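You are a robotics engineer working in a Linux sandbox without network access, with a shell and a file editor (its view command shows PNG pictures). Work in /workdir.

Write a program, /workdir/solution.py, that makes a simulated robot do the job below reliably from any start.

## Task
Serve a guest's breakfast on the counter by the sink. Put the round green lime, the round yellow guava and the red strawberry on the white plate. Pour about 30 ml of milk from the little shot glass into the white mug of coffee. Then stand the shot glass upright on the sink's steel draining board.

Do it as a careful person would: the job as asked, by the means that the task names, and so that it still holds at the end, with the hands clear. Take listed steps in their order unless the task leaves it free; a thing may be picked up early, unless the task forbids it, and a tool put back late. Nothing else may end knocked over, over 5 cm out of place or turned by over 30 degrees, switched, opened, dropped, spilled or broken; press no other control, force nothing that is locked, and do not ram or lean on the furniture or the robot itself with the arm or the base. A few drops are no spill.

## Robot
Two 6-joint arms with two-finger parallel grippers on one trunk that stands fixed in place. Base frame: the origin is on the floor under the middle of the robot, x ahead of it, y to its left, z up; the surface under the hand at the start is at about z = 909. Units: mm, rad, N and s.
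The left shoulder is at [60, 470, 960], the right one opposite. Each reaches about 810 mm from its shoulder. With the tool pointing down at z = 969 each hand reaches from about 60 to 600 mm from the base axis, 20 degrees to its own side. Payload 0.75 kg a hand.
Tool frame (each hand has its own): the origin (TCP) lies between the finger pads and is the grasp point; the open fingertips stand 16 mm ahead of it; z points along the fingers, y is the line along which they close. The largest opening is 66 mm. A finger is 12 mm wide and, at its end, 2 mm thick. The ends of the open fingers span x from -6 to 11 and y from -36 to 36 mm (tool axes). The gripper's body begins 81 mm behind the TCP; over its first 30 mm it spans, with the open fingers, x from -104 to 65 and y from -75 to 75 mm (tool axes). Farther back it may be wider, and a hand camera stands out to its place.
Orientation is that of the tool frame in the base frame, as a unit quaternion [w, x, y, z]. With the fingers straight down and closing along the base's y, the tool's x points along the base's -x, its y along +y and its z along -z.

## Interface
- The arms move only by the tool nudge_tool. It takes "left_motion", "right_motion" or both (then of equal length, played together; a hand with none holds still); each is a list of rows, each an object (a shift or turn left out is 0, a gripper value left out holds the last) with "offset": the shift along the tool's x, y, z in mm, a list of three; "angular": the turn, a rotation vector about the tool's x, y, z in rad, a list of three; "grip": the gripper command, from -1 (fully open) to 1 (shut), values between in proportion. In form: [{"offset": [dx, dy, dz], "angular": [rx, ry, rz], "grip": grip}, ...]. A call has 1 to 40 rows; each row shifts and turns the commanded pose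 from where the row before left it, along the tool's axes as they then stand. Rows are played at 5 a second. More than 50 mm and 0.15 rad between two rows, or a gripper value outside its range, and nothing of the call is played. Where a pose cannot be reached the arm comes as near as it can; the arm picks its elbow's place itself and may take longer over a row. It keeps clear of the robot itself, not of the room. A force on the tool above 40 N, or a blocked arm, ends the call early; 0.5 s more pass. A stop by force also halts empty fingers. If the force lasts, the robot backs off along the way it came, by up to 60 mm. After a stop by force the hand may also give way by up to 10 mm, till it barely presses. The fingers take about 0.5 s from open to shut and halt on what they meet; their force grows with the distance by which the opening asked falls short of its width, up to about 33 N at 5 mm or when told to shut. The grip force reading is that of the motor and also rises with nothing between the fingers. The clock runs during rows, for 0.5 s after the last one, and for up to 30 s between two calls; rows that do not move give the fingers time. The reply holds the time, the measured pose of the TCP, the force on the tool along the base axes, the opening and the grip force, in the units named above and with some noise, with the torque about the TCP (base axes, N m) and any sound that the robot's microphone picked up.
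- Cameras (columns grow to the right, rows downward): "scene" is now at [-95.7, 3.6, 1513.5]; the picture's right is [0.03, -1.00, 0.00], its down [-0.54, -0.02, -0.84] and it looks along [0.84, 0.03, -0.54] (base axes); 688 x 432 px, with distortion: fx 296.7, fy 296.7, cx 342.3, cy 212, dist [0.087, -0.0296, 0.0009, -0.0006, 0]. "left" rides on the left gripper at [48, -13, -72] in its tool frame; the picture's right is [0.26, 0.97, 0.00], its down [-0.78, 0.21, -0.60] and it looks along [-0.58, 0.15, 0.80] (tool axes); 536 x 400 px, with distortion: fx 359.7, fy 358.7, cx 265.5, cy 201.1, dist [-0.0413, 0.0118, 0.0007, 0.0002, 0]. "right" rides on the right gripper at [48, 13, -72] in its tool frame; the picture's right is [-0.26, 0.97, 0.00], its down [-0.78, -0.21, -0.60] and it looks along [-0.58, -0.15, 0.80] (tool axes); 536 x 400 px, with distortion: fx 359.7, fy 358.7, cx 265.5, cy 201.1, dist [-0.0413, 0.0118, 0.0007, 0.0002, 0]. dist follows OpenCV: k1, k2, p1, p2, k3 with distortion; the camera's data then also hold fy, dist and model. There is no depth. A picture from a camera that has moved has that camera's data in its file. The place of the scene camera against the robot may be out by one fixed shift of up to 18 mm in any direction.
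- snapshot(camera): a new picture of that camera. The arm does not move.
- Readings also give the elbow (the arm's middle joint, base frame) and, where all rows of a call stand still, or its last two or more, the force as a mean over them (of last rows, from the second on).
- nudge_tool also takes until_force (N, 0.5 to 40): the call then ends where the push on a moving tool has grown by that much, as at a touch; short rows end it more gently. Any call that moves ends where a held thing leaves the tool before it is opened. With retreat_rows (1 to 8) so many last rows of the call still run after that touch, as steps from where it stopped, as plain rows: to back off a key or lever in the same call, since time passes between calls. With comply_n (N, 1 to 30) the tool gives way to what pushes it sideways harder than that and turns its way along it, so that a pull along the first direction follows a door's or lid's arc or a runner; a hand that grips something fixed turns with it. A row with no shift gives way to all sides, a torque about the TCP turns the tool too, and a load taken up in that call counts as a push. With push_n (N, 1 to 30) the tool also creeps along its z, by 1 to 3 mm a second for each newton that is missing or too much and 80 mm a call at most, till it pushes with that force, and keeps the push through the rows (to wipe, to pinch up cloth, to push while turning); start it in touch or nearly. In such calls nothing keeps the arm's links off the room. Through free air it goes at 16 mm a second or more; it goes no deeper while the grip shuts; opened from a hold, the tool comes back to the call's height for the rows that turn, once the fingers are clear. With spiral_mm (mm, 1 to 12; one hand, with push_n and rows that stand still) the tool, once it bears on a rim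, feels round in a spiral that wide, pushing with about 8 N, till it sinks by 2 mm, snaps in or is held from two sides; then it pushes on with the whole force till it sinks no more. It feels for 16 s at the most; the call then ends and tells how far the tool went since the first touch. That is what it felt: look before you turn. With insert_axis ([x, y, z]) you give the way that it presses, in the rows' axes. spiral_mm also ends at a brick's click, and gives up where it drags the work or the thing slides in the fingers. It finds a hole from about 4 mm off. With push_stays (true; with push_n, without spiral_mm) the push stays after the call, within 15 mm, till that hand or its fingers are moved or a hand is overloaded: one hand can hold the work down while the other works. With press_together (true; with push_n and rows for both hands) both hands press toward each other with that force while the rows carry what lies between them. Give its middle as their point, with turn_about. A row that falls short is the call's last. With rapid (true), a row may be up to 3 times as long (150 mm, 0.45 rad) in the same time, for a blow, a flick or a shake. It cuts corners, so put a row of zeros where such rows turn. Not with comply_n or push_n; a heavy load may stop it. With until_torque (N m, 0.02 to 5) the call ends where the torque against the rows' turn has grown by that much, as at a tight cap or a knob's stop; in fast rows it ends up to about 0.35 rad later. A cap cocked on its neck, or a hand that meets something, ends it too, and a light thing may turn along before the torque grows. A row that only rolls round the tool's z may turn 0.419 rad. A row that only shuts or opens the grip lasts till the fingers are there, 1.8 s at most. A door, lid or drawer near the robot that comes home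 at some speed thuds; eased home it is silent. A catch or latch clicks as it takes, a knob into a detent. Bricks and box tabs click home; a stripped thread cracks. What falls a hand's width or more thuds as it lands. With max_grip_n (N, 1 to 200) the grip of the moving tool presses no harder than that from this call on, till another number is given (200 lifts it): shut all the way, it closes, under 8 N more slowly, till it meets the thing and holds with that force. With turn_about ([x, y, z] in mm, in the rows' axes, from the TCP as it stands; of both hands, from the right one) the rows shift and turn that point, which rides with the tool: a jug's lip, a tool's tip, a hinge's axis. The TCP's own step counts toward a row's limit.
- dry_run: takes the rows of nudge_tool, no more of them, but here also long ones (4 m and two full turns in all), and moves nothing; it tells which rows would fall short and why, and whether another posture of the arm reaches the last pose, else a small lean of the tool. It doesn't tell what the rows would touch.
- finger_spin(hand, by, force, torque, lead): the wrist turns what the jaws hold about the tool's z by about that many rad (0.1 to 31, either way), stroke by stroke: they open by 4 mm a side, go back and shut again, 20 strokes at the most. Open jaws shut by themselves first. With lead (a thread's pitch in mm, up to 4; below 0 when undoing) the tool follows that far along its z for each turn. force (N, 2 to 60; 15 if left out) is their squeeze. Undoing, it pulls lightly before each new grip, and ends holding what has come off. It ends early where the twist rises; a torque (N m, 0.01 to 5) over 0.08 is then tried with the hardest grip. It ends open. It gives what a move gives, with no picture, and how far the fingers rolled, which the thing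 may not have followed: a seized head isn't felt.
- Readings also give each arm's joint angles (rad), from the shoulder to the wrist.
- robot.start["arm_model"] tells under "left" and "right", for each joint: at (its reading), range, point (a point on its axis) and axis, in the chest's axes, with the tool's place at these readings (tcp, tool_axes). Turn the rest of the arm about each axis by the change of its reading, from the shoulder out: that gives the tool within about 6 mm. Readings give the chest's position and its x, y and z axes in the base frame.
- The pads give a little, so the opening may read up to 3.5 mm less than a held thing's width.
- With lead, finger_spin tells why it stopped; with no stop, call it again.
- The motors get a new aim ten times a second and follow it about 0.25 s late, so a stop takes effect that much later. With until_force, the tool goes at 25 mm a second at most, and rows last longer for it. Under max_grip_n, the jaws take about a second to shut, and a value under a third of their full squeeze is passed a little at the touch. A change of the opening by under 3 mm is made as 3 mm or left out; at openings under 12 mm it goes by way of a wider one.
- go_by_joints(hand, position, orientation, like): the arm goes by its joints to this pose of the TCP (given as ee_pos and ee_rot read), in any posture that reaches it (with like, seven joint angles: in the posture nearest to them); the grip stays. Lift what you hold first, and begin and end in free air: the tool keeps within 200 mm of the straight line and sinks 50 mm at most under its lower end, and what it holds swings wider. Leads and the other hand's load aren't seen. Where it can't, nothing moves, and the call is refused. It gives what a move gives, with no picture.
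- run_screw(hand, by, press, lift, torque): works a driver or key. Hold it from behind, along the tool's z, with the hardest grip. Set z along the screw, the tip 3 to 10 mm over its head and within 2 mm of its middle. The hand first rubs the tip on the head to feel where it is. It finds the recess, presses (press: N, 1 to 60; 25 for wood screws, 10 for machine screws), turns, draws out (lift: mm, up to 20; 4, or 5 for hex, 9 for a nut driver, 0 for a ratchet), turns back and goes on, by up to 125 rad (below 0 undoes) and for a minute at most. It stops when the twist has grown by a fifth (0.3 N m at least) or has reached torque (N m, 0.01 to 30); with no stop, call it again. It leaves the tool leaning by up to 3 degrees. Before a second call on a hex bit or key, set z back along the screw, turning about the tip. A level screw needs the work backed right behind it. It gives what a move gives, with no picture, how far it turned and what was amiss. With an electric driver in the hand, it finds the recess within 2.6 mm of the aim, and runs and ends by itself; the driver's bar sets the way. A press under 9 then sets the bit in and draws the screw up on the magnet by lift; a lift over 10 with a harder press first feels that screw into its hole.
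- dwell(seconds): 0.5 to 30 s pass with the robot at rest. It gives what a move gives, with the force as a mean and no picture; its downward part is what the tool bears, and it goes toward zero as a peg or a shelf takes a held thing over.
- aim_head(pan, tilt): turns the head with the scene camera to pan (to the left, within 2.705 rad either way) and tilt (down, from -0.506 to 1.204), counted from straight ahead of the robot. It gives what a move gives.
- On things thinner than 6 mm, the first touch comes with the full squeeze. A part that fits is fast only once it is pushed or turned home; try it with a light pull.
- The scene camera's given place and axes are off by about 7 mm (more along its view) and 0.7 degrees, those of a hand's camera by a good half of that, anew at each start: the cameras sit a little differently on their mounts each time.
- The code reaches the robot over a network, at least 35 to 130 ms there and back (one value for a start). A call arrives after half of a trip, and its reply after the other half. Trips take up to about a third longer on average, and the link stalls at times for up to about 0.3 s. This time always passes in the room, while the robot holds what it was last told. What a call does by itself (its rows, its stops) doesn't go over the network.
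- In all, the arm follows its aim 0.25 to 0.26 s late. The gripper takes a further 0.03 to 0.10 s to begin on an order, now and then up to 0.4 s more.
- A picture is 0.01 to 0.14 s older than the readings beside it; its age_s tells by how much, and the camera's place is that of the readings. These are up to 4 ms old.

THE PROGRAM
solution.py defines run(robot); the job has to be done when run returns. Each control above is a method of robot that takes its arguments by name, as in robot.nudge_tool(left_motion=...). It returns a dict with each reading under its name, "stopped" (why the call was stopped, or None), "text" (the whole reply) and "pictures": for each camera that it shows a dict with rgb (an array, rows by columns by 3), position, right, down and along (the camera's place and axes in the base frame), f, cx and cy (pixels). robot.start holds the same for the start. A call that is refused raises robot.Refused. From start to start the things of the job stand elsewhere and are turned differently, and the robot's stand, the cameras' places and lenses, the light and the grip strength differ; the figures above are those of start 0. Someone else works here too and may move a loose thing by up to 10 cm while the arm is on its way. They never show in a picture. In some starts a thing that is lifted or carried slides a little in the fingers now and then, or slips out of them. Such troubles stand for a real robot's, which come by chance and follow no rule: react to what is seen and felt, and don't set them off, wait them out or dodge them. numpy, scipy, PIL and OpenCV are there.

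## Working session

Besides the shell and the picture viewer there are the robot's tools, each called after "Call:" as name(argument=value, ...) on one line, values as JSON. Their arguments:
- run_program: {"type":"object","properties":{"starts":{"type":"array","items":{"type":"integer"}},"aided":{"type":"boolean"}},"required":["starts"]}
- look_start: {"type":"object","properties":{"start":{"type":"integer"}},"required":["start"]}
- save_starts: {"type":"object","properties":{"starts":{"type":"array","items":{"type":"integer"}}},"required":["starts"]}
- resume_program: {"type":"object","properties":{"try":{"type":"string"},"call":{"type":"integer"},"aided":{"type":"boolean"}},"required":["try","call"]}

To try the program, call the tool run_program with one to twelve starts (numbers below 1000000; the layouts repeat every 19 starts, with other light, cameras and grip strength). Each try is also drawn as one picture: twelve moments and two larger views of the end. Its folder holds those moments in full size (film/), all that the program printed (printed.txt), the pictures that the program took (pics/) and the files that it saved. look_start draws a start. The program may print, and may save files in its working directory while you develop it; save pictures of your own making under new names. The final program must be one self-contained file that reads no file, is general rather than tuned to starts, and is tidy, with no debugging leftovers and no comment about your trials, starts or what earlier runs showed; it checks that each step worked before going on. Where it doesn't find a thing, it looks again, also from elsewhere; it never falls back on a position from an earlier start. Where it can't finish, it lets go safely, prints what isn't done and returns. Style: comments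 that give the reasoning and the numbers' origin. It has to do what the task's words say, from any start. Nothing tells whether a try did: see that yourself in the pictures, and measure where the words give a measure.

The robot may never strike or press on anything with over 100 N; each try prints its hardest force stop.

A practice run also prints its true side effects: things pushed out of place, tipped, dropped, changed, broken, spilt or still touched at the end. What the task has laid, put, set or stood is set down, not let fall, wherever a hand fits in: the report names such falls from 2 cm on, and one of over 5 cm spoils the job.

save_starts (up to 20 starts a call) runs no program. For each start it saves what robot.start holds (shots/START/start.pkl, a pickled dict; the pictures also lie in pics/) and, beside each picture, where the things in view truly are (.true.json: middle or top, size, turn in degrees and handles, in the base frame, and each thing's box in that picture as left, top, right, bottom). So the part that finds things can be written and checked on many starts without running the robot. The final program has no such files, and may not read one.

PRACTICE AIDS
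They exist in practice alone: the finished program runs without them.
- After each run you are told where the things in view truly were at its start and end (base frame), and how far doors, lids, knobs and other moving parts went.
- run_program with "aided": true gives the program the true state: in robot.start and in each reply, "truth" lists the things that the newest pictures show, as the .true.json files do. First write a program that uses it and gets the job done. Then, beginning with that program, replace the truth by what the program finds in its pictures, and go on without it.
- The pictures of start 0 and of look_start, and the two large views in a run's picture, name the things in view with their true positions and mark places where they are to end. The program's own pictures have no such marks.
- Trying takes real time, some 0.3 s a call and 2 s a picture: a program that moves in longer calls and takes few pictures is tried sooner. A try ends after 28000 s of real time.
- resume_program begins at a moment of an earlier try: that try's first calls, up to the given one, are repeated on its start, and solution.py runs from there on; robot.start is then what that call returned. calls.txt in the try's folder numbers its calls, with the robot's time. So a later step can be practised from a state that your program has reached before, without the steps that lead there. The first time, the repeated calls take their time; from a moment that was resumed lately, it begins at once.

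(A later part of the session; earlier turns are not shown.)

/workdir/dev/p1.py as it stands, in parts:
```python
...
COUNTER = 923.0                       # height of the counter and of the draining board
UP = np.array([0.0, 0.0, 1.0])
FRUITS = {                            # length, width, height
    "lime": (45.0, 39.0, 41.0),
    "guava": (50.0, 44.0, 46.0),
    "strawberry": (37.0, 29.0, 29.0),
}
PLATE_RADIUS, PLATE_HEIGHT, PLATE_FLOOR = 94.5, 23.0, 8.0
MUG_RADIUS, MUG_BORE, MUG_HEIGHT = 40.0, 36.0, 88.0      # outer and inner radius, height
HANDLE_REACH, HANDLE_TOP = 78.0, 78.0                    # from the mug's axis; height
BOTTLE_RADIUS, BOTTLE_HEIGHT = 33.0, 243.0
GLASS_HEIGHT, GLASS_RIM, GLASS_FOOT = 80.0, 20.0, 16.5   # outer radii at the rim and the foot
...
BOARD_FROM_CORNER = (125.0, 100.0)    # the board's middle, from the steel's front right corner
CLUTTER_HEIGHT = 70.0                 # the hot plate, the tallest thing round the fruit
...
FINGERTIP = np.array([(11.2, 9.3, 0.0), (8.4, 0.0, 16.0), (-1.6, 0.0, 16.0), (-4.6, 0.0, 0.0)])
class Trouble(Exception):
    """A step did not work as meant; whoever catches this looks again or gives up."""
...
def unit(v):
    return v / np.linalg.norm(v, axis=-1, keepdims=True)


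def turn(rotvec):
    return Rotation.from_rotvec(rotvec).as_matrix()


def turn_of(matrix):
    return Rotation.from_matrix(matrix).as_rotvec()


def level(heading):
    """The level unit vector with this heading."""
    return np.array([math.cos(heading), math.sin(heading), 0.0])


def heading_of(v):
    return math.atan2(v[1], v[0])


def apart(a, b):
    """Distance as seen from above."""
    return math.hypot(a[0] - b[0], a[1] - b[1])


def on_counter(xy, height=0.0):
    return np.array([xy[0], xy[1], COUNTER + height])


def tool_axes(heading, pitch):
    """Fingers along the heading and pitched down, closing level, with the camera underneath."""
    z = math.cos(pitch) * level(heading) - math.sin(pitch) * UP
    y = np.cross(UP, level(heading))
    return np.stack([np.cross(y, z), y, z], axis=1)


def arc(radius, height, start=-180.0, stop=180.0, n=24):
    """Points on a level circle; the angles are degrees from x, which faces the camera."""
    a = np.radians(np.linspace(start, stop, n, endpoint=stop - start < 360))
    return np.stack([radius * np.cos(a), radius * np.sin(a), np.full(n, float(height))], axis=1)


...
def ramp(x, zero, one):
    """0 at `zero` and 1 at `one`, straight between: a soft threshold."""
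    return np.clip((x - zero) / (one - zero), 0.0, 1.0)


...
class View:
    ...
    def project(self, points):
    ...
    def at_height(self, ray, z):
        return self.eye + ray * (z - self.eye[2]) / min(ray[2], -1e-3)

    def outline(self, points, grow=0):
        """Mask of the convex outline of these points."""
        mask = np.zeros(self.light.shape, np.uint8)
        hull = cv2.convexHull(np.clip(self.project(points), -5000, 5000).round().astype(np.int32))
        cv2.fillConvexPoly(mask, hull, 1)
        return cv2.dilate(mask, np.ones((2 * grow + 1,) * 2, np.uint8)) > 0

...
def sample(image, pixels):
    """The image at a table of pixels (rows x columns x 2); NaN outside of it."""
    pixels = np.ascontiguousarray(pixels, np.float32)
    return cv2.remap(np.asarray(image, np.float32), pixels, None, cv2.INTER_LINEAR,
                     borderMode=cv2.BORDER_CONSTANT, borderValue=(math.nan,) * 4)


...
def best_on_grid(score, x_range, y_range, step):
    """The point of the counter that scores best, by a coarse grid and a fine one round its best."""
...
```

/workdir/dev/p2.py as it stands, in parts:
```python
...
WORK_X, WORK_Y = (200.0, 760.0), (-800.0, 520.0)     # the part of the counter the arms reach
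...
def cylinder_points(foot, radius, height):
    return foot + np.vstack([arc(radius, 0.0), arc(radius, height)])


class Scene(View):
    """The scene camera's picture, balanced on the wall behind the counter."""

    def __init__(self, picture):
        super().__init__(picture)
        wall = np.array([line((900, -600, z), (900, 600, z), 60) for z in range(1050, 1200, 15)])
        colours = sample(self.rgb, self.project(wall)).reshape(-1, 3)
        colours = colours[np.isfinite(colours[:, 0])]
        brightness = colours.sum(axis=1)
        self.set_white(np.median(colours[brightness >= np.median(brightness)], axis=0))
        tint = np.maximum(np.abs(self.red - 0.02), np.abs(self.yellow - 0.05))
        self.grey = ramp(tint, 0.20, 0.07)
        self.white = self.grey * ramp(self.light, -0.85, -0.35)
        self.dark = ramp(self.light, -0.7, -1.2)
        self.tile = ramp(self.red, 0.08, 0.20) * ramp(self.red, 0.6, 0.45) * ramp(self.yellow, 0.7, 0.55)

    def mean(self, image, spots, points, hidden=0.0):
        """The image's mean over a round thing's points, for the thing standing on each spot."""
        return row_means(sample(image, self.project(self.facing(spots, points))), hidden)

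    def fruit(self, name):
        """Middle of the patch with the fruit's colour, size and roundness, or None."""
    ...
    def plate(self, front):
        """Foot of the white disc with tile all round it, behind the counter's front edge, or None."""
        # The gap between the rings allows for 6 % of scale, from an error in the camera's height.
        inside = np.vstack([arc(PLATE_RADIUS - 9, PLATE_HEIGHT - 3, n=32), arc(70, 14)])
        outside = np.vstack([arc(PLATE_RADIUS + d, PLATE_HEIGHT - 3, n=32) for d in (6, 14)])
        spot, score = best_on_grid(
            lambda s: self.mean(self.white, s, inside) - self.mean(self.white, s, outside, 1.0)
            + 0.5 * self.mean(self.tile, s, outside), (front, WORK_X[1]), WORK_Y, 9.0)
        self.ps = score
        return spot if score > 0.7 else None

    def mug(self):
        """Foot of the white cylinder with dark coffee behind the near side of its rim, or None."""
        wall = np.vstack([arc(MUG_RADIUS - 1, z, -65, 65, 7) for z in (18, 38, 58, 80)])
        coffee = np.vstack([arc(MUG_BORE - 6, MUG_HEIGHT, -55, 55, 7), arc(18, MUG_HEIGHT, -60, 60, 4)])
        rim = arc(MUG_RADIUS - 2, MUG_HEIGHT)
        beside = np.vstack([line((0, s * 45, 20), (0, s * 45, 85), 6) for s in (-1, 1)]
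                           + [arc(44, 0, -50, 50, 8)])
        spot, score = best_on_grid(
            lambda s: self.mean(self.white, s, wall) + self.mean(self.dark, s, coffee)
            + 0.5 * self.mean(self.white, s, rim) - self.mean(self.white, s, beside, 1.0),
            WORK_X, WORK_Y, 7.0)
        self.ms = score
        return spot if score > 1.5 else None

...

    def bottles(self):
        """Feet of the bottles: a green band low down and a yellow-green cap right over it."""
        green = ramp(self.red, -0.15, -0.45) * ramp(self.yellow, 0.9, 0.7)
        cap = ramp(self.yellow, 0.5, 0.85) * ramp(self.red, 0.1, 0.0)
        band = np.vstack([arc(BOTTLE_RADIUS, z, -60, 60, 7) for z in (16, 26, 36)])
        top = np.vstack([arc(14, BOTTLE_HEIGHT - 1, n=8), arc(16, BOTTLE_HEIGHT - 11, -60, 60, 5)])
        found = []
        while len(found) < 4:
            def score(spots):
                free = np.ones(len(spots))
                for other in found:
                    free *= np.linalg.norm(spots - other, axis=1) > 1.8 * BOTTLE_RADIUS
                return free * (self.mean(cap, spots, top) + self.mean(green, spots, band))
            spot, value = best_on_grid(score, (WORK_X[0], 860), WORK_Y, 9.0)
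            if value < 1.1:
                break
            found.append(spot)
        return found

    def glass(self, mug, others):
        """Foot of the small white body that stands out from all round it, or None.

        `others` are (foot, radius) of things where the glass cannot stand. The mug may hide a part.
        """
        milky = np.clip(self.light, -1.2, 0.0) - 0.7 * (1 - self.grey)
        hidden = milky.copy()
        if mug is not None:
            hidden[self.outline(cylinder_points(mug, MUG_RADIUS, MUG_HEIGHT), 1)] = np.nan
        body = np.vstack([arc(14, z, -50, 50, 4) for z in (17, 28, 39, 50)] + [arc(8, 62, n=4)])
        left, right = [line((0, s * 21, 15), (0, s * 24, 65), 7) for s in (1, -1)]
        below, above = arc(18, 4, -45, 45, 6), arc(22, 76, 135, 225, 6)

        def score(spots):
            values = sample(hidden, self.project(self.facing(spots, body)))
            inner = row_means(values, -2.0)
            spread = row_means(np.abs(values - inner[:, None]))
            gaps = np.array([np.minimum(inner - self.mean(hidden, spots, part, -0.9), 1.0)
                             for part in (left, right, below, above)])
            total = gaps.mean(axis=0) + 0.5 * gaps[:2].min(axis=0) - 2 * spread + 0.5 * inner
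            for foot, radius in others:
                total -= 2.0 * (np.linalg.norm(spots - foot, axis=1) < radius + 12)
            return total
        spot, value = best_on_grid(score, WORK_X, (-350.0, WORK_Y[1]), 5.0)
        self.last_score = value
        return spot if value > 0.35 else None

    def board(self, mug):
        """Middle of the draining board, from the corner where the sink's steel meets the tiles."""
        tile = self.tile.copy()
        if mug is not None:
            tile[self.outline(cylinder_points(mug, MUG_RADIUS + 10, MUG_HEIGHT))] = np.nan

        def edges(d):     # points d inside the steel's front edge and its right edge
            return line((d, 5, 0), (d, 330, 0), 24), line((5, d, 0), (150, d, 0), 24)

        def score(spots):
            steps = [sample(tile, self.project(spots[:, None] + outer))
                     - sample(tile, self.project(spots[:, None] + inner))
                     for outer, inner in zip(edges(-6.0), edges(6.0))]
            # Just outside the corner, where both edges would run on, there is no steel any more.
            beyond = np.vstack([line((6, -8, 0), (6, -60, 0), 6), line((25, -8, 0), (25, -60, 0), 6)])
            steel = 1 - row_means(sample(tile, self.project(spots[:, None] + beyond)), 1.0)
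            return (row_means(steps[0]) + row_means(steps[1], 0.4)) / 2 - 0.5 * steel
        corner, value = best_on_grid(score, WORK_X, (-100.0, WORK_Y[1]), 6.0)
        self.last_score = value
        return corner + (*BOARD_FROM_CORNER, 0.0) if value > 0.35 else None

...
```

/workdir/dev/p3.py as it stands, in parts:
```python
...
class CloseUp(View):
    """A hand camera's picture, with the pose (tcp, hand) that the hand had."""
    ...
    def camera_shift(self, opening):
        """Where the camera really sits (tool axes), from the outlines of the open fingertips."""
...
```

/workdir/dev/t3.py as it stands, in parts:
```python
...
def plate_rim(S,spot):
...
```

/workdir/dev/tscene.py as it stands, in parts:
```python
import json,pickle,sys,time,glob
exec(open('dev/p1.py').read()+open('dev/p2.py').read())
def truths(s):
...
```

```bash
cd /workdir; cat > dev/p4.py <<'E'

# ---------------------------------------------------------------------------------------------
# The arms. A pose is (tcp, hand): the TCP's place and the tool's axes as columns.

SHOULDERS = {"left": np.array([60.0, 470.0, 960.0]), "right": np.array([60.0, -470.0, 960.0])}
UPPER_ARM, FOREARM, WRIST_TO_TCP = 305.9, 300.0, 200.0        # from robot.start["arm_model"]
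WIDEST = 66.0
PAD = np.array([3.0, 0.0, 0.0])       # the pads' middle in the tool frame, as FINGERTIP shows


def angles_of(side, pose):
    """Waist, shoulder, elbow, forearm roll, wrist bend and wrist roll; zero is straight up."""
    tcp, hand = pose
    wrist = tcp - WRIST_TO_TCP * hand[:, 2] - SHOULDERS[side]
    elbow = math.acos(np.clip((wrist @ wrist - UPPER_ARM ** 2 - FOREARM ** 2)
                              / (2 * UPPER_ARM * FOREARM), -1, 1))
    shoulder = (math.atan2(math.hypot(*wrist[:2]), wrist[2])
                - math.atan2(FOREARM * math.sin(elbow), UPPER_ARM + FOREARM * math.cos(elbow)))
    waist = heading_of(wrist)
    rest = (turn(waist * UP) @ turn((0, shoulder + elbow, 0))).T @ hand
    return np.array([waist, shoulder, elbow, math.atan2(rest[1, 2], rest[0, 2]),
                     math.acos(np.clip(rest[2, 2], -1, 1)), math.atan2(rest[2, 1], -rest[2, 0])])


def pose_of(side, angles):
    upper = turn(angles[0] * UP) @ turn((0, angles[1], 0))
    fore = upper @ turn((0, angles[2], 0))
    hand = fore @ Rotation.from_euler("ZYZ", angles[3:]).as_matrix()
    return SHOULDERS[side] + UPPER_ARM * upper[:, 2] + FOREARM * fore[:, 2] + WRIST_TO_TCP * hand[:, 2], hand


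def strain(side, poses):
    """How far (rad) the worst pose lies outside of where the arm works well; 0 is inside.

    The limits keep 0.15 rad or more from the joints' ends, a stretched elbow and a straight wrist.
    """
    angles = np.array([angles_of(side, pose) for pose in poses])
    low, high = (-2.0, -1.4, 0.45, -1.9, 0.2, -2.85), (2.0, 1.25, 2.7, 1.9, 2.05, 2.85)
    return float(np.maximum(np.maximum(low - angles, angles - high), 0).max())


def shifted(pose, by):
    return pose[0] + by, pose[1]


def between(poses, step, swing):
    """Poses along the straight lines through `poses`, at most `step` mm and `swing` rad apart."""
    result = []
    for (a, hand_a), (b, hand_b) in zip(poses, poses[1:]):
        rotation = turn_of(hand_a.T @ hand_b)
        n = max(1, math.ceil(max(np.linalg.norm(b - a) / step, np.linalg.norm(rotation) / swing)))
        result += [(a + (b - a) * i / n, hand_a @ turn(rotation * i / n)) for i in range(1, n + 1)]
    return result


def hand_balls(opening):
    """Balls (x, y, z, radius) that fill the hand in its tool frame, measured in pictures of it."""
    finger = [(3, 1, 10, 7), (3, 3, -4, 9)] + [
        (s * x, y, z, r) for s in (1, -1)
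        for x, y, z, r in ((8, 7, -20, 10), (17, 11, -38, 13), (24, 14, -58, 15), (18, 14, -75, 16))]
    balls = [(x, s * (opening / 2 + y), z, r) for x, y, z, r in finger for s in (1, -1)]
    balls += [(x, y, -100, 21) for x in (14, -14) for y in (-55, -20, 20, 55)]      # the rail
    balls += [(56, 13, -80, 15), (56, -13, -80, 15), (-82, 0, -105, 30), (-50, 0, -112, 22)]   # camera, bracket
    return np.array(balls + [(0, 0, -140, 36), (0, 0, -175, 36)], float)


class Arm:
    """One arm, moved in absolute poses although the robot takes only steps."""

    def __init__(self, robot, side):
        self.robot, self.side = robot, side
        self.shoulder = SHOULDERS[side]
        # Up beside the counter, where the hand hides nothing from the scene camera.
        self.home = self.shoulder + (240, 0, 200), tool_axes(0.0, math.pi / 2)
        self.camera_shift, self.camera_fit = np.zeros(3), 0.0
        self.load = np.zeros((0, 4))          # balls that fill the held thing, in the tool frame
        self.read(robot.start)
        self.restart(self.pose)
        self.lost = True

    def read(self, reply):
        w, x, y, z = reply[f"{self.side}_ee_rot"]
        self.pose = np.array(reply[f"{self.side}_ee_pos"], float), Rotation.from_quat((x, y, z, w)).as_matrix()
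        self.opening = reply[f"{self.side}_opening"]

    def restart(self, pose):
        self.goal = self.asked = pose         # where it is meant to be, and what the robot was told
        self.drag = np.zeros(6)               # each joint's last sense of turning, -1 to 1

    def heading_to(self, point):
        return heading_of(point - self.shoulder)

    def balls(self):
        return np.vstack([hand_balls(self.opening), self.load])

    def call(self, control, **arguments):
        try:
            reply = getattr(self.robot, control)(**arguments)
        except self.robot.Refused as refusal:
            self.restart(self.pose)
            self.lost = True
            raise Trouble(f"the {self.side} arm refused a move: {refusal}") from refusal
        self.read(reply)
        if reply["stopped"]:
            self.restart(self.pose)           # after a stop the robot's own aim is only about here
            self.lost = True
            raise Trouble(f"the {self.side} arm stopped: {reply['stopped']}")

    def reset(self, pose):
        """Goes to a pose in free air by the one absolute move, so that the robot's aim is known."""
        x, y, z, w = Rotation.from_matrix(pose[1]).as_quat()
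        like = np.insert(angles_of(self.side, pose) + (0, -0.197, 0.197, 0, 0, 0), 2, 0.0)
        like *= (-1, 1, 1, 1, -1, 1, -1) if self.side == "left" else 1
        self.call("go_by_joints", hand=self.side, position=pose[0].tolist(), orientation=[w, x, y, z],
                  like=like.tolist())
        self.restart(pose)
        self.lost = False

    def lead(self, pose):
        """How far each joint is told beyond its goal, to make up for most of its friction.

        Measured lags: the shoulder next to none on the way down, and on the way up 0.004 degrees
        for each mm of reach; the elbow half a degree either way; the wrist 0.8 as it lifts the hand.
        """
        rising, falling = np.zeros(6), np.zeros(6)
        rising[[0, 1, 2]] = 0.1, 0.1, 0.4
        falling[[0, 1, 2, 4]] = -0.1, -0.0038 * apart(pose[0], self.shoulder), -0.4, -0.7
        return np.radians(falling + (rising - falling) * (self.drag + 1) / 2)

    def play(self, poses, **options):
        rows = []
        for tcp, hand in between([self.asked, *poses], 49.0, 0.149):      # the robot's limits for a row
            rows.append({"offset": ((tcp - self.asked[0]) @ self.asked[1]).tolist(),
                         "angular": turn_of(self.asked[1].T @ hand).tolist()})
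            self.asked = tcp, hand
        for first in range(0, len(rows), 40):
            self.call("nudge_tool", **{f"{self.side}_motion": rows[first:first + 40]}, **options)

    def move(self, *poses, step=30.0, swing=0.12):
        """Through the poses in straight lines, with `step` mm and `swing` rad a row at the most."""
        told = []
        before = angles_of(self.side, self.goal)
        for pose in between([self.goal, *poses], step, swing):
            angles = angles_of(self.side, pose)
            # A joint takes up its friction over the first half degree after it turns round.
            self.drag = np.clip(self.drag + (angles - before) / math.radians(0.25), -1, 1)
            told.append(pose_of(self.side, angles + self.lead(pose)))
            before = angles
        self.goal = poses[-1]
        self.play(told)

    def settle(self, within=2.0):
        """Adds each joint's remaining error to its command till the TCP reads near the goal."""
        for _ in range(5):
            if np.linalg.norm(self.pose[0] - self.goal[0]) < within:
                break
            error = angles_of(self.side, self.goal) - angles_of(self.side, self.pose)
            self.play([pose_of(self.side, angles_of(self.side, self.asked) + error)])

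    def grip(self, opening, force=200):
        self.call("nudge_tool", max_grip_n=force,
                  **{f"{self.side}_motion": [{"grip": float(np.clip(1 - 2 * opening / WIDEST, -1, 1))}]})

    def wait(self, seconds):
        self.call("dwell", seconds=seconds)

    def look(self):
        """A picture of the hand's camera. With open fingers it also refines the camera's place."""
        picture = self.robot.snapshot(camera=self.side)["pictures"][self.side]
        if self.opening > WIDEST - 3:
            shift, fit = CloseUp(picture, *self.pose, np.zeros(3)).camera_shift(self.opening)
            if fit > self.camera_fit:
                self.camera_shift, self.camera_fit = shift, fit
        return CloseUp(picture, *self.pose, self.camera_shift)


# ---------------------------------------------------------------------------------------------
# What stands on the counter, and the ways round it

class Room:
    def __init__(self):
        self.at = {}                  # name: foot, on the counter
        self.handle = []              # headings where the mug's handle may be
        self.bottles = []
        self.clutter = None           # distances on the cells of Scene.clutter
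        self.clutter_shift = np.zeros(3)

    def on_plate(self, foot, margin=0.0):
        return "plate" in self.at and apart(foot, self.at["plate"]) < PLATE_RADIUS - margin

    def floor(self, foot):
        """Height above the counter of what a fruit would lie on here. The plate's rim is a cone."""
        if not self.on_plate(foot):
            return 0.0
        return float(np.interp(apart(foot, self.at["plate"]), (PLATE_FLAT, PLATE_RADIUS),
                               (PLATE_FLOOR, PLATE_HEIGHT)))

    def posts(self, without=()):
        """Everything as upright cylinders: (foot, radius, height)."""
        posts = [(foot, *size) for foot in self.bottles
                 for size in ((BOTTLE_RADIUS, 195.0), (18.0, BOTTLE_HEIGHT))]
        for name, foot in self.at.items():
            if name in without:
                continue
            if name in FRUITS:
                posts.append((foot, FRUITS[name][0] / 2, FRUITS[name][2] + self.floor(foot)))
            elif name == "plate":
                posts.append((foot, PLATE_RADIUS, PLATE_HEIGHT))
            elif name == "glass":
                posts.append((foot, GLASS_RIM, GLASS_HEIGHT))
            elif name == "mug":
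                posts.append((foot, MUG_RADIUS, MUG_HEIGHT))
                posts += [(foot + (HANDLE_REACH - 12) * level(h), 10.0, HANDLE_TOP) for h in self.handle]
        return posts

    def gaps(self, balls, poses, without=(), clutter=True):
        """For each pose, the least room between the balls (tool frame) and anything else."""
        points = np.array([tcp + balls[:, :3] @ hand.T for tcp, hand in poses])
        posts = np.array([(*foot[:2], radius, height) for foot, radius, height in self.posts(without)])
        beside = np.linalg.norm(points[..., None, :2] - posts[:, :2], axis=-1) - posts[:, 2]
        above = points[..., 2:] - COUNTER - posts[:, 3]
        if clutter:
            cells = ((points - self.clutter_shift)[..., :2] - (WORK_X[0], WORK_Y[0])) / 4.0
            away = np.nan_to_num(sample(self.clutter, cells[..., ::-1]), nan=100.0)
            beside = np.dstack([beside, away])
            above = np.dstack([above, points[..., 2] - COUNTER - CLUTTER_HEIGHT])
        distance = (np.hypot(np.maximum(beside, 0), np.maximum(above, 0))
                    + np.minimum(np.maximum(beside, above), 0))
        return (distance.min(axis=2) - balls[:, 3]).min(axis=1)

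    def travel(self, arm, goal, room=20.0, without=(), step=30.0):
        """Moves the hand to the goal by the lowest way that leaves `room` round it and its load."""
        start, balls = arm.goal, arm.balls()
        clutter = arm.side == "right"         # the left hand works over the steel, which is flat
        middle = between([start, goal], 1e6, 10.0)[0]
        middle = (start[0] + goal[0]) / 2, start[1] @ turn(turn_of(start[1].T @ goal[1]) / 2)
        inward = -level(arm.heading_to(middle[0]))
        ways = [[goal]]
        for rise in (0.0, 15.0, 30.0, 50.0, 80.0, 120.0, 170.0):
            top = max(start[0][2], goal[0][2]) + rise
            first, halfway, last = [shifted(pose, (top - pose[0][2]) * UP) for pose in (start, middle, goal)]
            ways += [[first, shifted(halfway, aside), last, goal]
                     for aside in (0.0, 50 * inward, -50 * inward, 100 * inward)]
        # The ends themselves may be tighter than that.
        room = min(room, self.gaps(balls, [start, goal], without, clutter).min() - 2)
        best, most = None, -math.inf
        for way in ways:
            poses = between([start, *way], 15.0, 0.15)
            gap = self.gaps(balls, poses, without, clutter).min() - 200 * strain(arm.side, poses[::3])
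            if gap > most:
                best, most = way, gap
            if gap >= room:
                break
        if most < min(room, 0.0):
            raise Trouble(f"the {arm.side} hand has no free way")
        arm.move(*best, step=step)
E
sed -i '/middle = between(\[start, goal\], 1e6, 10.0)\[0\]/d' dev/p4.py
python3 - <<'E'
s=open('dev/p1.py').read()
s=s.replace("PLATE_RADIUS, PLATE_HEIGHT, PLATE_FLOOR = 94.5, 23.0, 8.0\n","PLATE_RADIUS, PLATE_HEIGHT = 94.5, 23.0\nPLATE_FLAT, PLATE_FLOOR = 52.0, 8.0                      # its flat middle: radius, height\n")
open('dev/p1.py','w').write(s)
E
python3 - <<'E'
import pickle,glob
for s in range(19):
    d=pickle.load(open(f'shots/{s}/start.pkl','rb')); print(s,d['left_ee_pos'],d['left_joint angles'],d['right_ee_pos'],d['right_joint angles'])
E
```

```text
0 [300.8, 469.6, 1157.8] [0.002, -0.335, 0.0, 1.585, -0.002, 1.901, 0.002] [270.7, -228.8, 1218.7] [0.853, 0.03, 0.0, 0.977, 0.0, 2.143, 0.853]
1 [300.4, 469.7, 1158.5] [0.002, -0.339, 0.0, 1.585, -0.002, 1.899, 0.003] [279.4, -218.5, 1218.9] [0.853, 0.086, 0.0, 0.904, 0.0, 2.161, 0.852]
2 [300.4, 470.4, 1158.5] [-0.002, -0.335, 0.0, 1.585, 0.002, 1.901, -0.003] [267.1, -233.0, 1218.7] [0.853, 0.009, 0.0, 1.004, 0.0, 2.138, 0.852]
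3 [300.7, 470.3, 1157.8] [-0.002, -0.335, 0.0, 1.585, 0.002, 1.901, -0.003] [294.4, -198.3, 1217.9] [0.859, 0.176, 0.0, 0.78, 0.0, 2.173, 0.857]
4 [300.1, 470.0, 1158.3] [-0.002, -0.339, 0.0, 1.587, 0.0, 1.901, -0.003] [270.8, -228.5, 1219.0] [0.852, 0.03, 0.0, 0.976, 0.002, 2.145, 0.852]
5 [300.3, 470.1, 1158.1] [0.002, -0.337, 0.0, 1.585, -0.002, 1.901, 0.002] [283.9, -347.7, 1219.4] [0.499, -0.201, 0.0, 1.236, 0.002, 2.114, 0.497]
6 [300.0, 469.7, 1158.1] [0.0, -0.337, 0.0, 1.585, 0.0, 1.901, 0.0] [268.5, -231.1, 1218.6] [0.853, 0.017, 0.0, 0.993, 0.0, 2.14, 0.852]
7 [300.5, 470.4, 1158.1] [-0.002, -0.335, 0.0, 1.585, 0.0, 1.901, -0.003] [300.4, -470.2, 1158.4] [0.0, -0.335, 0.0, 1.585, -0.002, 1.901, 0.002]
8 [300.3, 470.1, 1158.2] [-0.002, -0.337, 0.0, 1.585, 0.0, 1.901, -0.005] [288.1, -207.3, 1218.0] [0.857, 0.147, 0.0, 0.824, 0.0, 2.183, 0.855]
9 [300.4, 470.1, 1157.8] [0.002, -0.335, 0.0, 1.585, -0.002, 1.901, 0.0] [280.5, -216.9, 1218.3] [0.855, 0.093, 0.0, 0.897, -0.002, 2.162, 0.857]
10 [300.2, 470.4, 1158.2] [-0.002, -0.337, 0.0, 1.585, 0.0, 1.901, -0.003] [300.5, -470.0, 1157.9] [-0.002, -0.335, 0.0, 1.585, 0.002, 1.901, 0.002]
11 [300.2, 469.7, 1157.9] [0.003, -0.337, 0.0, 1.585, -0.002, 1.901, 0.002] [287.0, -304.5, 1219.6] [0.628, -0.113, 0.0, 1.143, 0.002, 2.119, 0.628]
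12 [300.1, 470.4, 1158.3] [-0.002, -0.337, 0.0, 1.585, 0.0, 1.901, -0.003] [284.7, -307.6, 1218.8] [0.627, -0.127, 0.0, 1.161, 0.0, 2.117, 0.627]
13 [300.3, 469.9, 1158.0] [-0.002, -0.337, 0.0, 1.585, 0.002, 1.901, 0.002] [300.9, -469.9, 1158.2] [0.002, -0.335, 0.0, 1.583, -0.002, 1.901, -0.003]
14 [300.1, 470.1, 1157.9] [0.0, -0.337, 0.0, 1.585, 0.0, 1.901, -0.002] [300.1, -469.6, 1158.0] [0.0, -0.337, 0.0, 1.585, 0.002, 1.902, 0.002]
15 [300.2, 470.4, 1158.1] [-0.002, -0.337, 0.0, 1.585, 0.0, 1.901, -0.005] [292.6, -200.4, 1217.7] [0.859, 0.18, 0.0, 0.777, 0.0, 2.192, 0.857]
16 [299.9, 470.4, 1158.1] [-0.002, -0.337, 0.0, 1.585, 0.002, 1.901, -0.005] [300.6, -470.0, 1158.2] [-0.002, -0.337, 0.0, 1.585, 0.002, 1.901, 0.002]
17 [300.2, 470.2, 1158.1] [-0.002, -0.337, 0.0, 1.585, 0.002, 1.901, -0.003] [300.7, -470.3, 1158.6] [0.0, -0.337, 0.0, 1.583, -0.002, 1.901, -0.003]
18 [300.5, 469.9, 1157.8] [0.002, -0.335, 0.0, 1.585, -0.002, 1.901, 0.002] [264.4, -324.4, 1219.6] [0.618, -0.215, 0.0, 1.248, 0.0, 2.114, 0.618]
```

```bash
cd /workdir; python3 - <<'E'
s=open('dev/p4.py').read()
a=s.index('    def reset(self, pose):'); b=s.index('    def lead(self')
s=s[:a]+'''    def regain(self):
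        """In free air: makes the robot's aim known again, by the one absolute move, to where it is."""
        if self.lost:
            x, y, z, w = Rotation.from_matrix(self.goal[1]).as_quat()
            self.call("go_by_joints", hand=self.side, position=self.goal[0].tolist(),
                      orientation=[w, x, y, z], like=self.joints)
            self.restart(self.goal)
            self.lost = False

'''+s[b:]
s=s.replace('''        self.opening = reply[f"{self.side}_opening"]
''','''        self.opening = reply[f"{self.side}_opening"]
        self.joints = list(reply[f"{self.side}_joint angles"])
''')
open('dev/p4.py','w').write(s)

s=open('dev/p2.py').read()
s=s.replace('''    """The scene camera's picture, balanced on the wall behind the counter."""

    def __init__(self, picture):
        super().__init__(picture)
''','''    """A picture of the whole counter, balanced on the wall behind it.

    `hidden` are balls (x, y, z, radius) that fill a hand which stands in the picture.
    """

    def __init__(self, picture, shift=0.0, hidden=()):
        super().__init__(picture, shift)
''')
s=s.replace('''ramp(self.yellow, 0.7, 0.55)

''','''ramp(self.yellow, 0.7, 0.55)
        for *middle, radius in hidden:
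            cube = middle + (radius + 4) * np.vstack([arc(1, 0, n=8), UP, -UP])
            covered = self.outline(cube)
            self.white[covered] = self.dark[covered] = self.tile[covered] = np.nan

''')
s=s.replace("        self.ps = score\n","").replace("        self.ms = score\n","").replace("        self.last_score = value\n","")
s=s.replace('''    def mug(self):''','''    def plate_rim(self, foot):
        """The plate's foot and seeming radius, from where the white ends along 72 spokes."""
        radii, spokes = np.arange(75.0, 120.0, 0.5), arc(1, 0, n=72)
        pixels = self.project(foot + PLATE_HEIGHT * UP + spokes[:, None] * radii[:, None])
        whiteness = sample(self.light - 2 * self.red - self.yellow, pixels) + 0 * sample(self.white, pixels)
        slope = np.gradient(cv2.GaussianBlur(whiteness, (9, 1), 2), axis=1)
        seen = np.isfinite(slope).all(axis=1)
        if seen.sum() < 30:
            return foot, PLATE_SEEMS
        ends, terms = radii[slope[seen].argmin(axis=1)], np.c_[np.ones(72), spokes[:, :2]][seen]
        weights = np.ones(len(ends))
        for _ in range(6):                # spokes that end on a fruit or a shadow count less
            fit = np.linalg.lstsq(terms * weights[:, None], ends * weights, rcond=None)[0]
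            weights = 1 / np.hypot(1, (ends - terms @ fit) / 4)
        return foot + (fit[1], fit[2], 0.0), fit[0]

    def mug(self):''')
s=s.replace('''    def board(self, mug):
        """Middle of the draining board, from the corner where the sink's steel meets the tiles."""
        tile = self.tile.copy()
        if mug is not None:
            tile[self.outline(cylinder_points(mug, MUG_RADIUS + 10, MUG_HEIGHT))] = np.nan
''','''    def board(self, in_front):
        """Middle of the draining board, from the corner where the sink's steel meets the tiles.

        `in_front` are (foot, radius, height) of things that may hide the steel's edges.
        """
        tile = self.tile.copy()
        for thing in in_front:
            tile[self.outline(cylinder_points(*thing), 3)] = np.nan
''')
s=s.replace("        cap = ramp(self.yellow, 0.5, 0.85) * ramp(self.red, 0.1, 0.0)\n","        cap = ramp(self.yellow, 0.5, 0.85) * ramp(self.red, 0.1, 0.0)\n        cap = cv2.dilate(cap, np.ones((9, 9), np.uint8))      # the band alone shall tell the place\n")
s=s.replace("if value < 1.1:","if value < 1.25:")
s=s.replace("return spot if value > 0.35 else None\n\n    def board","return spot - 4 * level(heading_of(spot - self.eye)) if value > 0.35 else None\n\n    def board")
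s+='''
    def things(self):
        """Feet of all the things of the job that show, by name, and the board's middle."""
        found = {"mug": self.mug()}
        in_front = [(found["mug"], MUG_RADIUS, MUG_HEIGHT)] if found["mug"] is not None else []
        board = self.board(in_front)
        found["plate"] = self.plate(WORK_X[0] if board is None else board[0] - BOARD_FROM_CORNER[0])
        taken = [(foot, BOTTLE_RADIUS) for foot in self.bottles()] + [thing[:2] for thing in in_front]
        if found["plate"] is not None:
            found["plate"] = self.plate_rim(found["plate"])[0]
            taken.append((found["plate"], PLATE_RADIUS))
        found["glass"] = self.glass(found["mug"], taken)
        if found["glass"] is not None:
            board = self.board(in_front + [(found["glass"], GLASS_RIM, GLASS_HEIGHT)])
        found["board"] = board
        for name in FRUITS:
            middle = self.fruit(name)
            if middle is not None:
                if found["plate"] is not None and apart(middle, found["plate"]) < PLATE_RADIUS:
                    middle = self.at_height(unit(middle - self.eye), middle[2] + PLATE_FLOOR)
                found[name] = on_counter(middle)
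        return {name: foot for name, foot in found.items() if foot is not None}
'''
open('dev/p2.py','w').write(s)
s=open('dev/p1.py').read()
s=s.replace("PLATE_FLAT,","PLATE_SEEMS = 98.6                    # its radius to a true scene camera, with blur and shadow\nPLATE_FLAT,",1)
open('dev/p1.py','w').write(s)
E
cat > dev/tscene.py <<'E'
import json,pickle,sys,time,glob
exec(open('dev/p1.py').read()+open('dev/p2.py').read())
NAMES={'side plate':'plate','coffee mug':'mug','shot glass':'glass','draining board':'board'}
def tdict(things,T=None):
    T={} if T is None else T
    for t in things:
        if t['name']=='side plate' and 'top' not in t: continue
        n=NAMES.get(t['name'],t['name']); 
        if 'centre' not in t and 'top' not in t: continue
        T[n]=np.array(t.get('centre',t.get('top')))
        if 'yaw' in t: T[n+'_yaw']=t['yaw']
        if n=='mug': T[n]-=19*level(math.radians(t['yaw']))
    return T
def truths(s):
    T={}
    for c in ['scene','right','left']: tdict(json.load(open(f'shots/{s}/pics/000_{c}.true.json'))['things'],T)
    return T
if __name__=='__main__':
  for s in (map(int,sys.argv[1:]) if len(sys.argv)>1 else range(19)):
    d=pickle.load(open(f'shots/{s}/start.pkl','rb'));t0=time.time();S=Scene(d['pictures']['scene']);T=truths(s)
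    pl=S.things()['plate']; r=S.plate_rim(pl)[1]; sh=(pl+PLATE_HEIGHT*UP-S.eye)*(1-PLATE_SEEMS/r); sh=sh[2]*np.array([-0.8,0,1])
    S=Scene(d['pictures']['scene'],sh); F=S.things(); B=S.bottles()
    E={k:(v-T[k])[:2] for k,v in F.items()}; m=np.mean(list(E.values()),0)
    bt=[T['board']+o for o in((95,-88,0),(102,-163,0))]
    print(s,m.round(),*[f'{k[:5]}{(v-m).round().astype(int).tolist()}' for k,v in E.items()],'bot',[min((((b-t)[:2]-m).round().astype(int).tolist() for t in bt),key=np.linalg.norm) for b in B],'%.1fs'%(time.time()-t0))
E
python3 dev/tscene.py
```

```text
0 [  9. -13.] mug[1, -1] plate[1, 1] glass[1, -1] board[5, 3] lime[-1, -3] guava[-5, 0] straw[-1, -1] bot [[15, 3], [13, 2]] 0.8s
1 [14.  8.] mug[0, 1] plate[1, 2] glass[-5, -1] board[-3, 0] lime[2, -1] guava[1, 1] straw[4, -1] bot [[6, 1], [8, 4]] 0.8s
2 [-14.  -4.] mug[-3, 4] plate[-1, 2] glass[2, 5] board[-2, 1] lime[0, -3] guava[2, -5] straw[1, -4] bot [[6, 6], [-1, 3]] 0.7s
3 [14. 16.] mug[0, 1] plate[-1, -1] glass[6, 3] board[3, 3] lime[-2, -1] guava[-2, -2] straw[-3, -2] bot [[11, 2], [9, 3]] 0.8s
4 [ 5. -8.] mug[0, -1] plate[-2, 1] glass[6, 4] board[1, 3] lime[0, -3] guava[-2, -2] straw[-3, -3] bot [[4, 5], [10, 3]] 0.7s
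5 [15.  3.] mug[4, -2] plate[0, 1] glass[0, 2] board[5, 3] lime[-1, -5] guava[-3, -1] straw[-5, 1] bot [[10, 4], [20, 6]] 0.8s
6 [-4.  7.] mug[3, 0] plate[0, 1] glass[3, -2] board[3, -2] lime[-1, -1] guava[-4, 3] straw[-3, 1] bot [[12, 1], [7, 1]] 0.7s
7 [28. -7.] mug[-3, -2] plate[1, 3] glass[-6, -3] board[-4, 0] lime[5, 2] guava[3, 0] straw[4, 0] bot [[6, 0], [3, 1]] 0.8s
8 [14.  6.] mug[1, 0] plate[0, 1] glass[-5, 0] board[-8, -1] lime[5, -1] guava[1, 2] straw[7, -1] bot [[11, 5], [6, 5]] 0.7s
9 [17.  1.] mug[1, 0] plate[0, 1] glass[-1, -3] board[0, 3] lime[1, -1] guava[0, 0] straw[-1, 0] bot [[15, 4], [10, 1]] 0.7s
10 [ 9. -4.] mug[-1, 0] plate[0, 2] glass[-6, -2] board[-6, 2] lime[3, 0] guava[4, 0] straw[5, -1] bot [[6, 5], [3, 4]] 0.7s
11 [ 9. 21.] mug[-2, 1] plate[1, 1] glass[-4, -1] board[-1, 2] lime[4, -3] guava[-1, -1] straw[3, 1] bot [[12, 7], [7, 6]] 0.7s
12 [14. -4.] mug[-4, 3] plate[-1, 3] glass[1, 1] board[-8, -1] lime[2, -2] guava[4, -2] straw[5, -3] bot [[-3, 1], [5, 4]] 0.7s
13 [15. 15.] mug[0, -3] plate[-1, 0] glass[6, -1] board[8, -1] lime[-1, 2] guava[-6, 0] straw[-6, 2] bot [[19, 2], [17, 2]] 0.7s
14 [ 5. -5.] mug[-2, 0] plate[0, 2] glass[1, 6] board[-4, 1] lime[5, -3] guava[-1, -2] straw[2, -4] bot [[3, 7], [12, 2]] 0.7s
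15 [10. -1.] mug[0, -2] plate[-1, 0] glass[6, 4] board[0, 4] lime[0, -2] guava[-1, -2] straw[-3, -3] bot [[16, 7]] 0.8s
16 [12. -5.] mug[-4, 2] plate[0, 3] glass[-10, -3] board[-13, -2] lime[7, 0] guava[9, 0] straw[11, -1] bot [[0, 2], [-2, 1]] 0.7s
17 [ 2. -0.] mug[-8, 0] plate[-1, 1] glass[3, 1] board[-12, -1] lime[9, -2] guava[1, 0] straw[9, 0] bot [[4, 3], [5, 3]] 0.7s
18 [15.  5.] mug[-3, -1] plate[-1, 2] glass[6, 1] board[2, 1] lime[1, -1] guava[-2, -1] straw[-3, 0] bot [[10, 3], [7, 0]] 0.8s
```

```bash
cd /workdir; python3 - <<'E'
s=open('dev/p2.py').read()
a=s.index('    def bottles(self):'); b=s.index('    def glass(self, mug')
s=s[:a]+'''    def bottles(self):
        """Feet of the bottles: a yellow-green cap with a white and green label right under it."""
        cap = ramp(self.yellow, 0.5, 0.85) * ramp(self.red, 0.1, 0.0) * ramp(self.light, -1.2, -0.8)
        label = np.maximum(self.white, ramp(self.red, -0.05, -0.25))
        top = np.vstack([arc(13, BOTTLE_HEIGHT - 3, n=12), arc(15, BOTTLE_HEIGHT - 13, -70, 70, 6)])
        body = np.vstack([arc(BOTTLE_RADIUS - 3, z, -70, 70, 5) for z in range(20, 150, 20)])
        found = []
        while len(found) < 4:
            def score(spots):
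                free = np.ones(len(spots))
                for other in found:
                    free *= np.linalg.norm(spots - other, axis=1) > 1.6 * BOTTLE_RADIUS
                return free * self.mean(cap, spots, top) * self.mean(label, spots, body)
            spot, value = best_on_grid(score, (WORK_X[0], 860), WORK_Y, 9.0)
            self.bs = getattr(self,'bs',[])+[round(value,2)]
            if value < 0.4:
                break
            found.append(spot)
        return found

'''+s[b:]
open('dev/p2.py','w').write(s)
E
sed -i "s/,'%.1fs'%(time.time()-t0))/,S.bs[-3:])/" dev/tscene.py; python3 dev/tscene.py | sed 's/mug.*bot/bot/'
```

```text
0 [  9. -13.] bot [[4, -1], [5, -1]] [0.92, 0.87, 0.16]
1 [14.  8.] bot [[-2, 1], [-5, 0]] [0.85, 0.92, 0.16]
2 [-14.  -4.] bot [[-5, 3], [-7, 2]] [0.91, 0.89, 0.14]
3 [14. 16.] bot [[2, -3], [9, 2]] [0.92, 0.84, 0.23]
4 [ 5. -8.] bot [[3, 2], [1, 3]] [0.9, 0.9, 0.22]
5 [15.  3.] bot [[14, 0], [6, 1]] [0.93, 0.93, 0.21]
6 [-4.  7.] bot [[-1, -2], [1, 0]] [0.86, 0.88, 0.18]
7 [28. -7.] bot [[-4, 1], [-17, -2]] [0.9, 0.81, 0.18]
8 [14.  6.] bot [[-7, 0], [-11, 0]] [0.84, 0.71, 0.2]
9 [17.  1.] bot [[4, 1], [-1, -2]] [0.92, 0.93, 0.25]
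10 [ 9. -4.] bot [[-6, 1], [-8, 1]] [0.91, 0.84, 0.16]
11 [ 9. 21.] bot [[13, 6], [19, 4]] [0.91, 0.91, 0.22]
12 [14. -4.] bot [[-7, 2], [-16, -1]] [0.88, 0.86, 0.12]
13 [15. 15.] bot [[5, -3], [6, -3]] [0.89, 0.79, 0.19]
14 [ 5. -5.] bot [[-3, 2], [-5, 4]] [0.85, 0.76, 0.16]
15 [10. -1.] bot [[6, 0], [1, 0]] [0.81, 0.77, 0.14]
16 [12. -5.] bot [[-15, 1], [-28, -4]] [0.83, 0.64, 0.11]
17 [ 2. -0.] bot [[-10, 0], [-21, -3]] [0.85, 0.6, 0.14]
18 [15.  5.] bot [[-4, -1], [1, -1]] [0.91, 0.94, 0.16]
```

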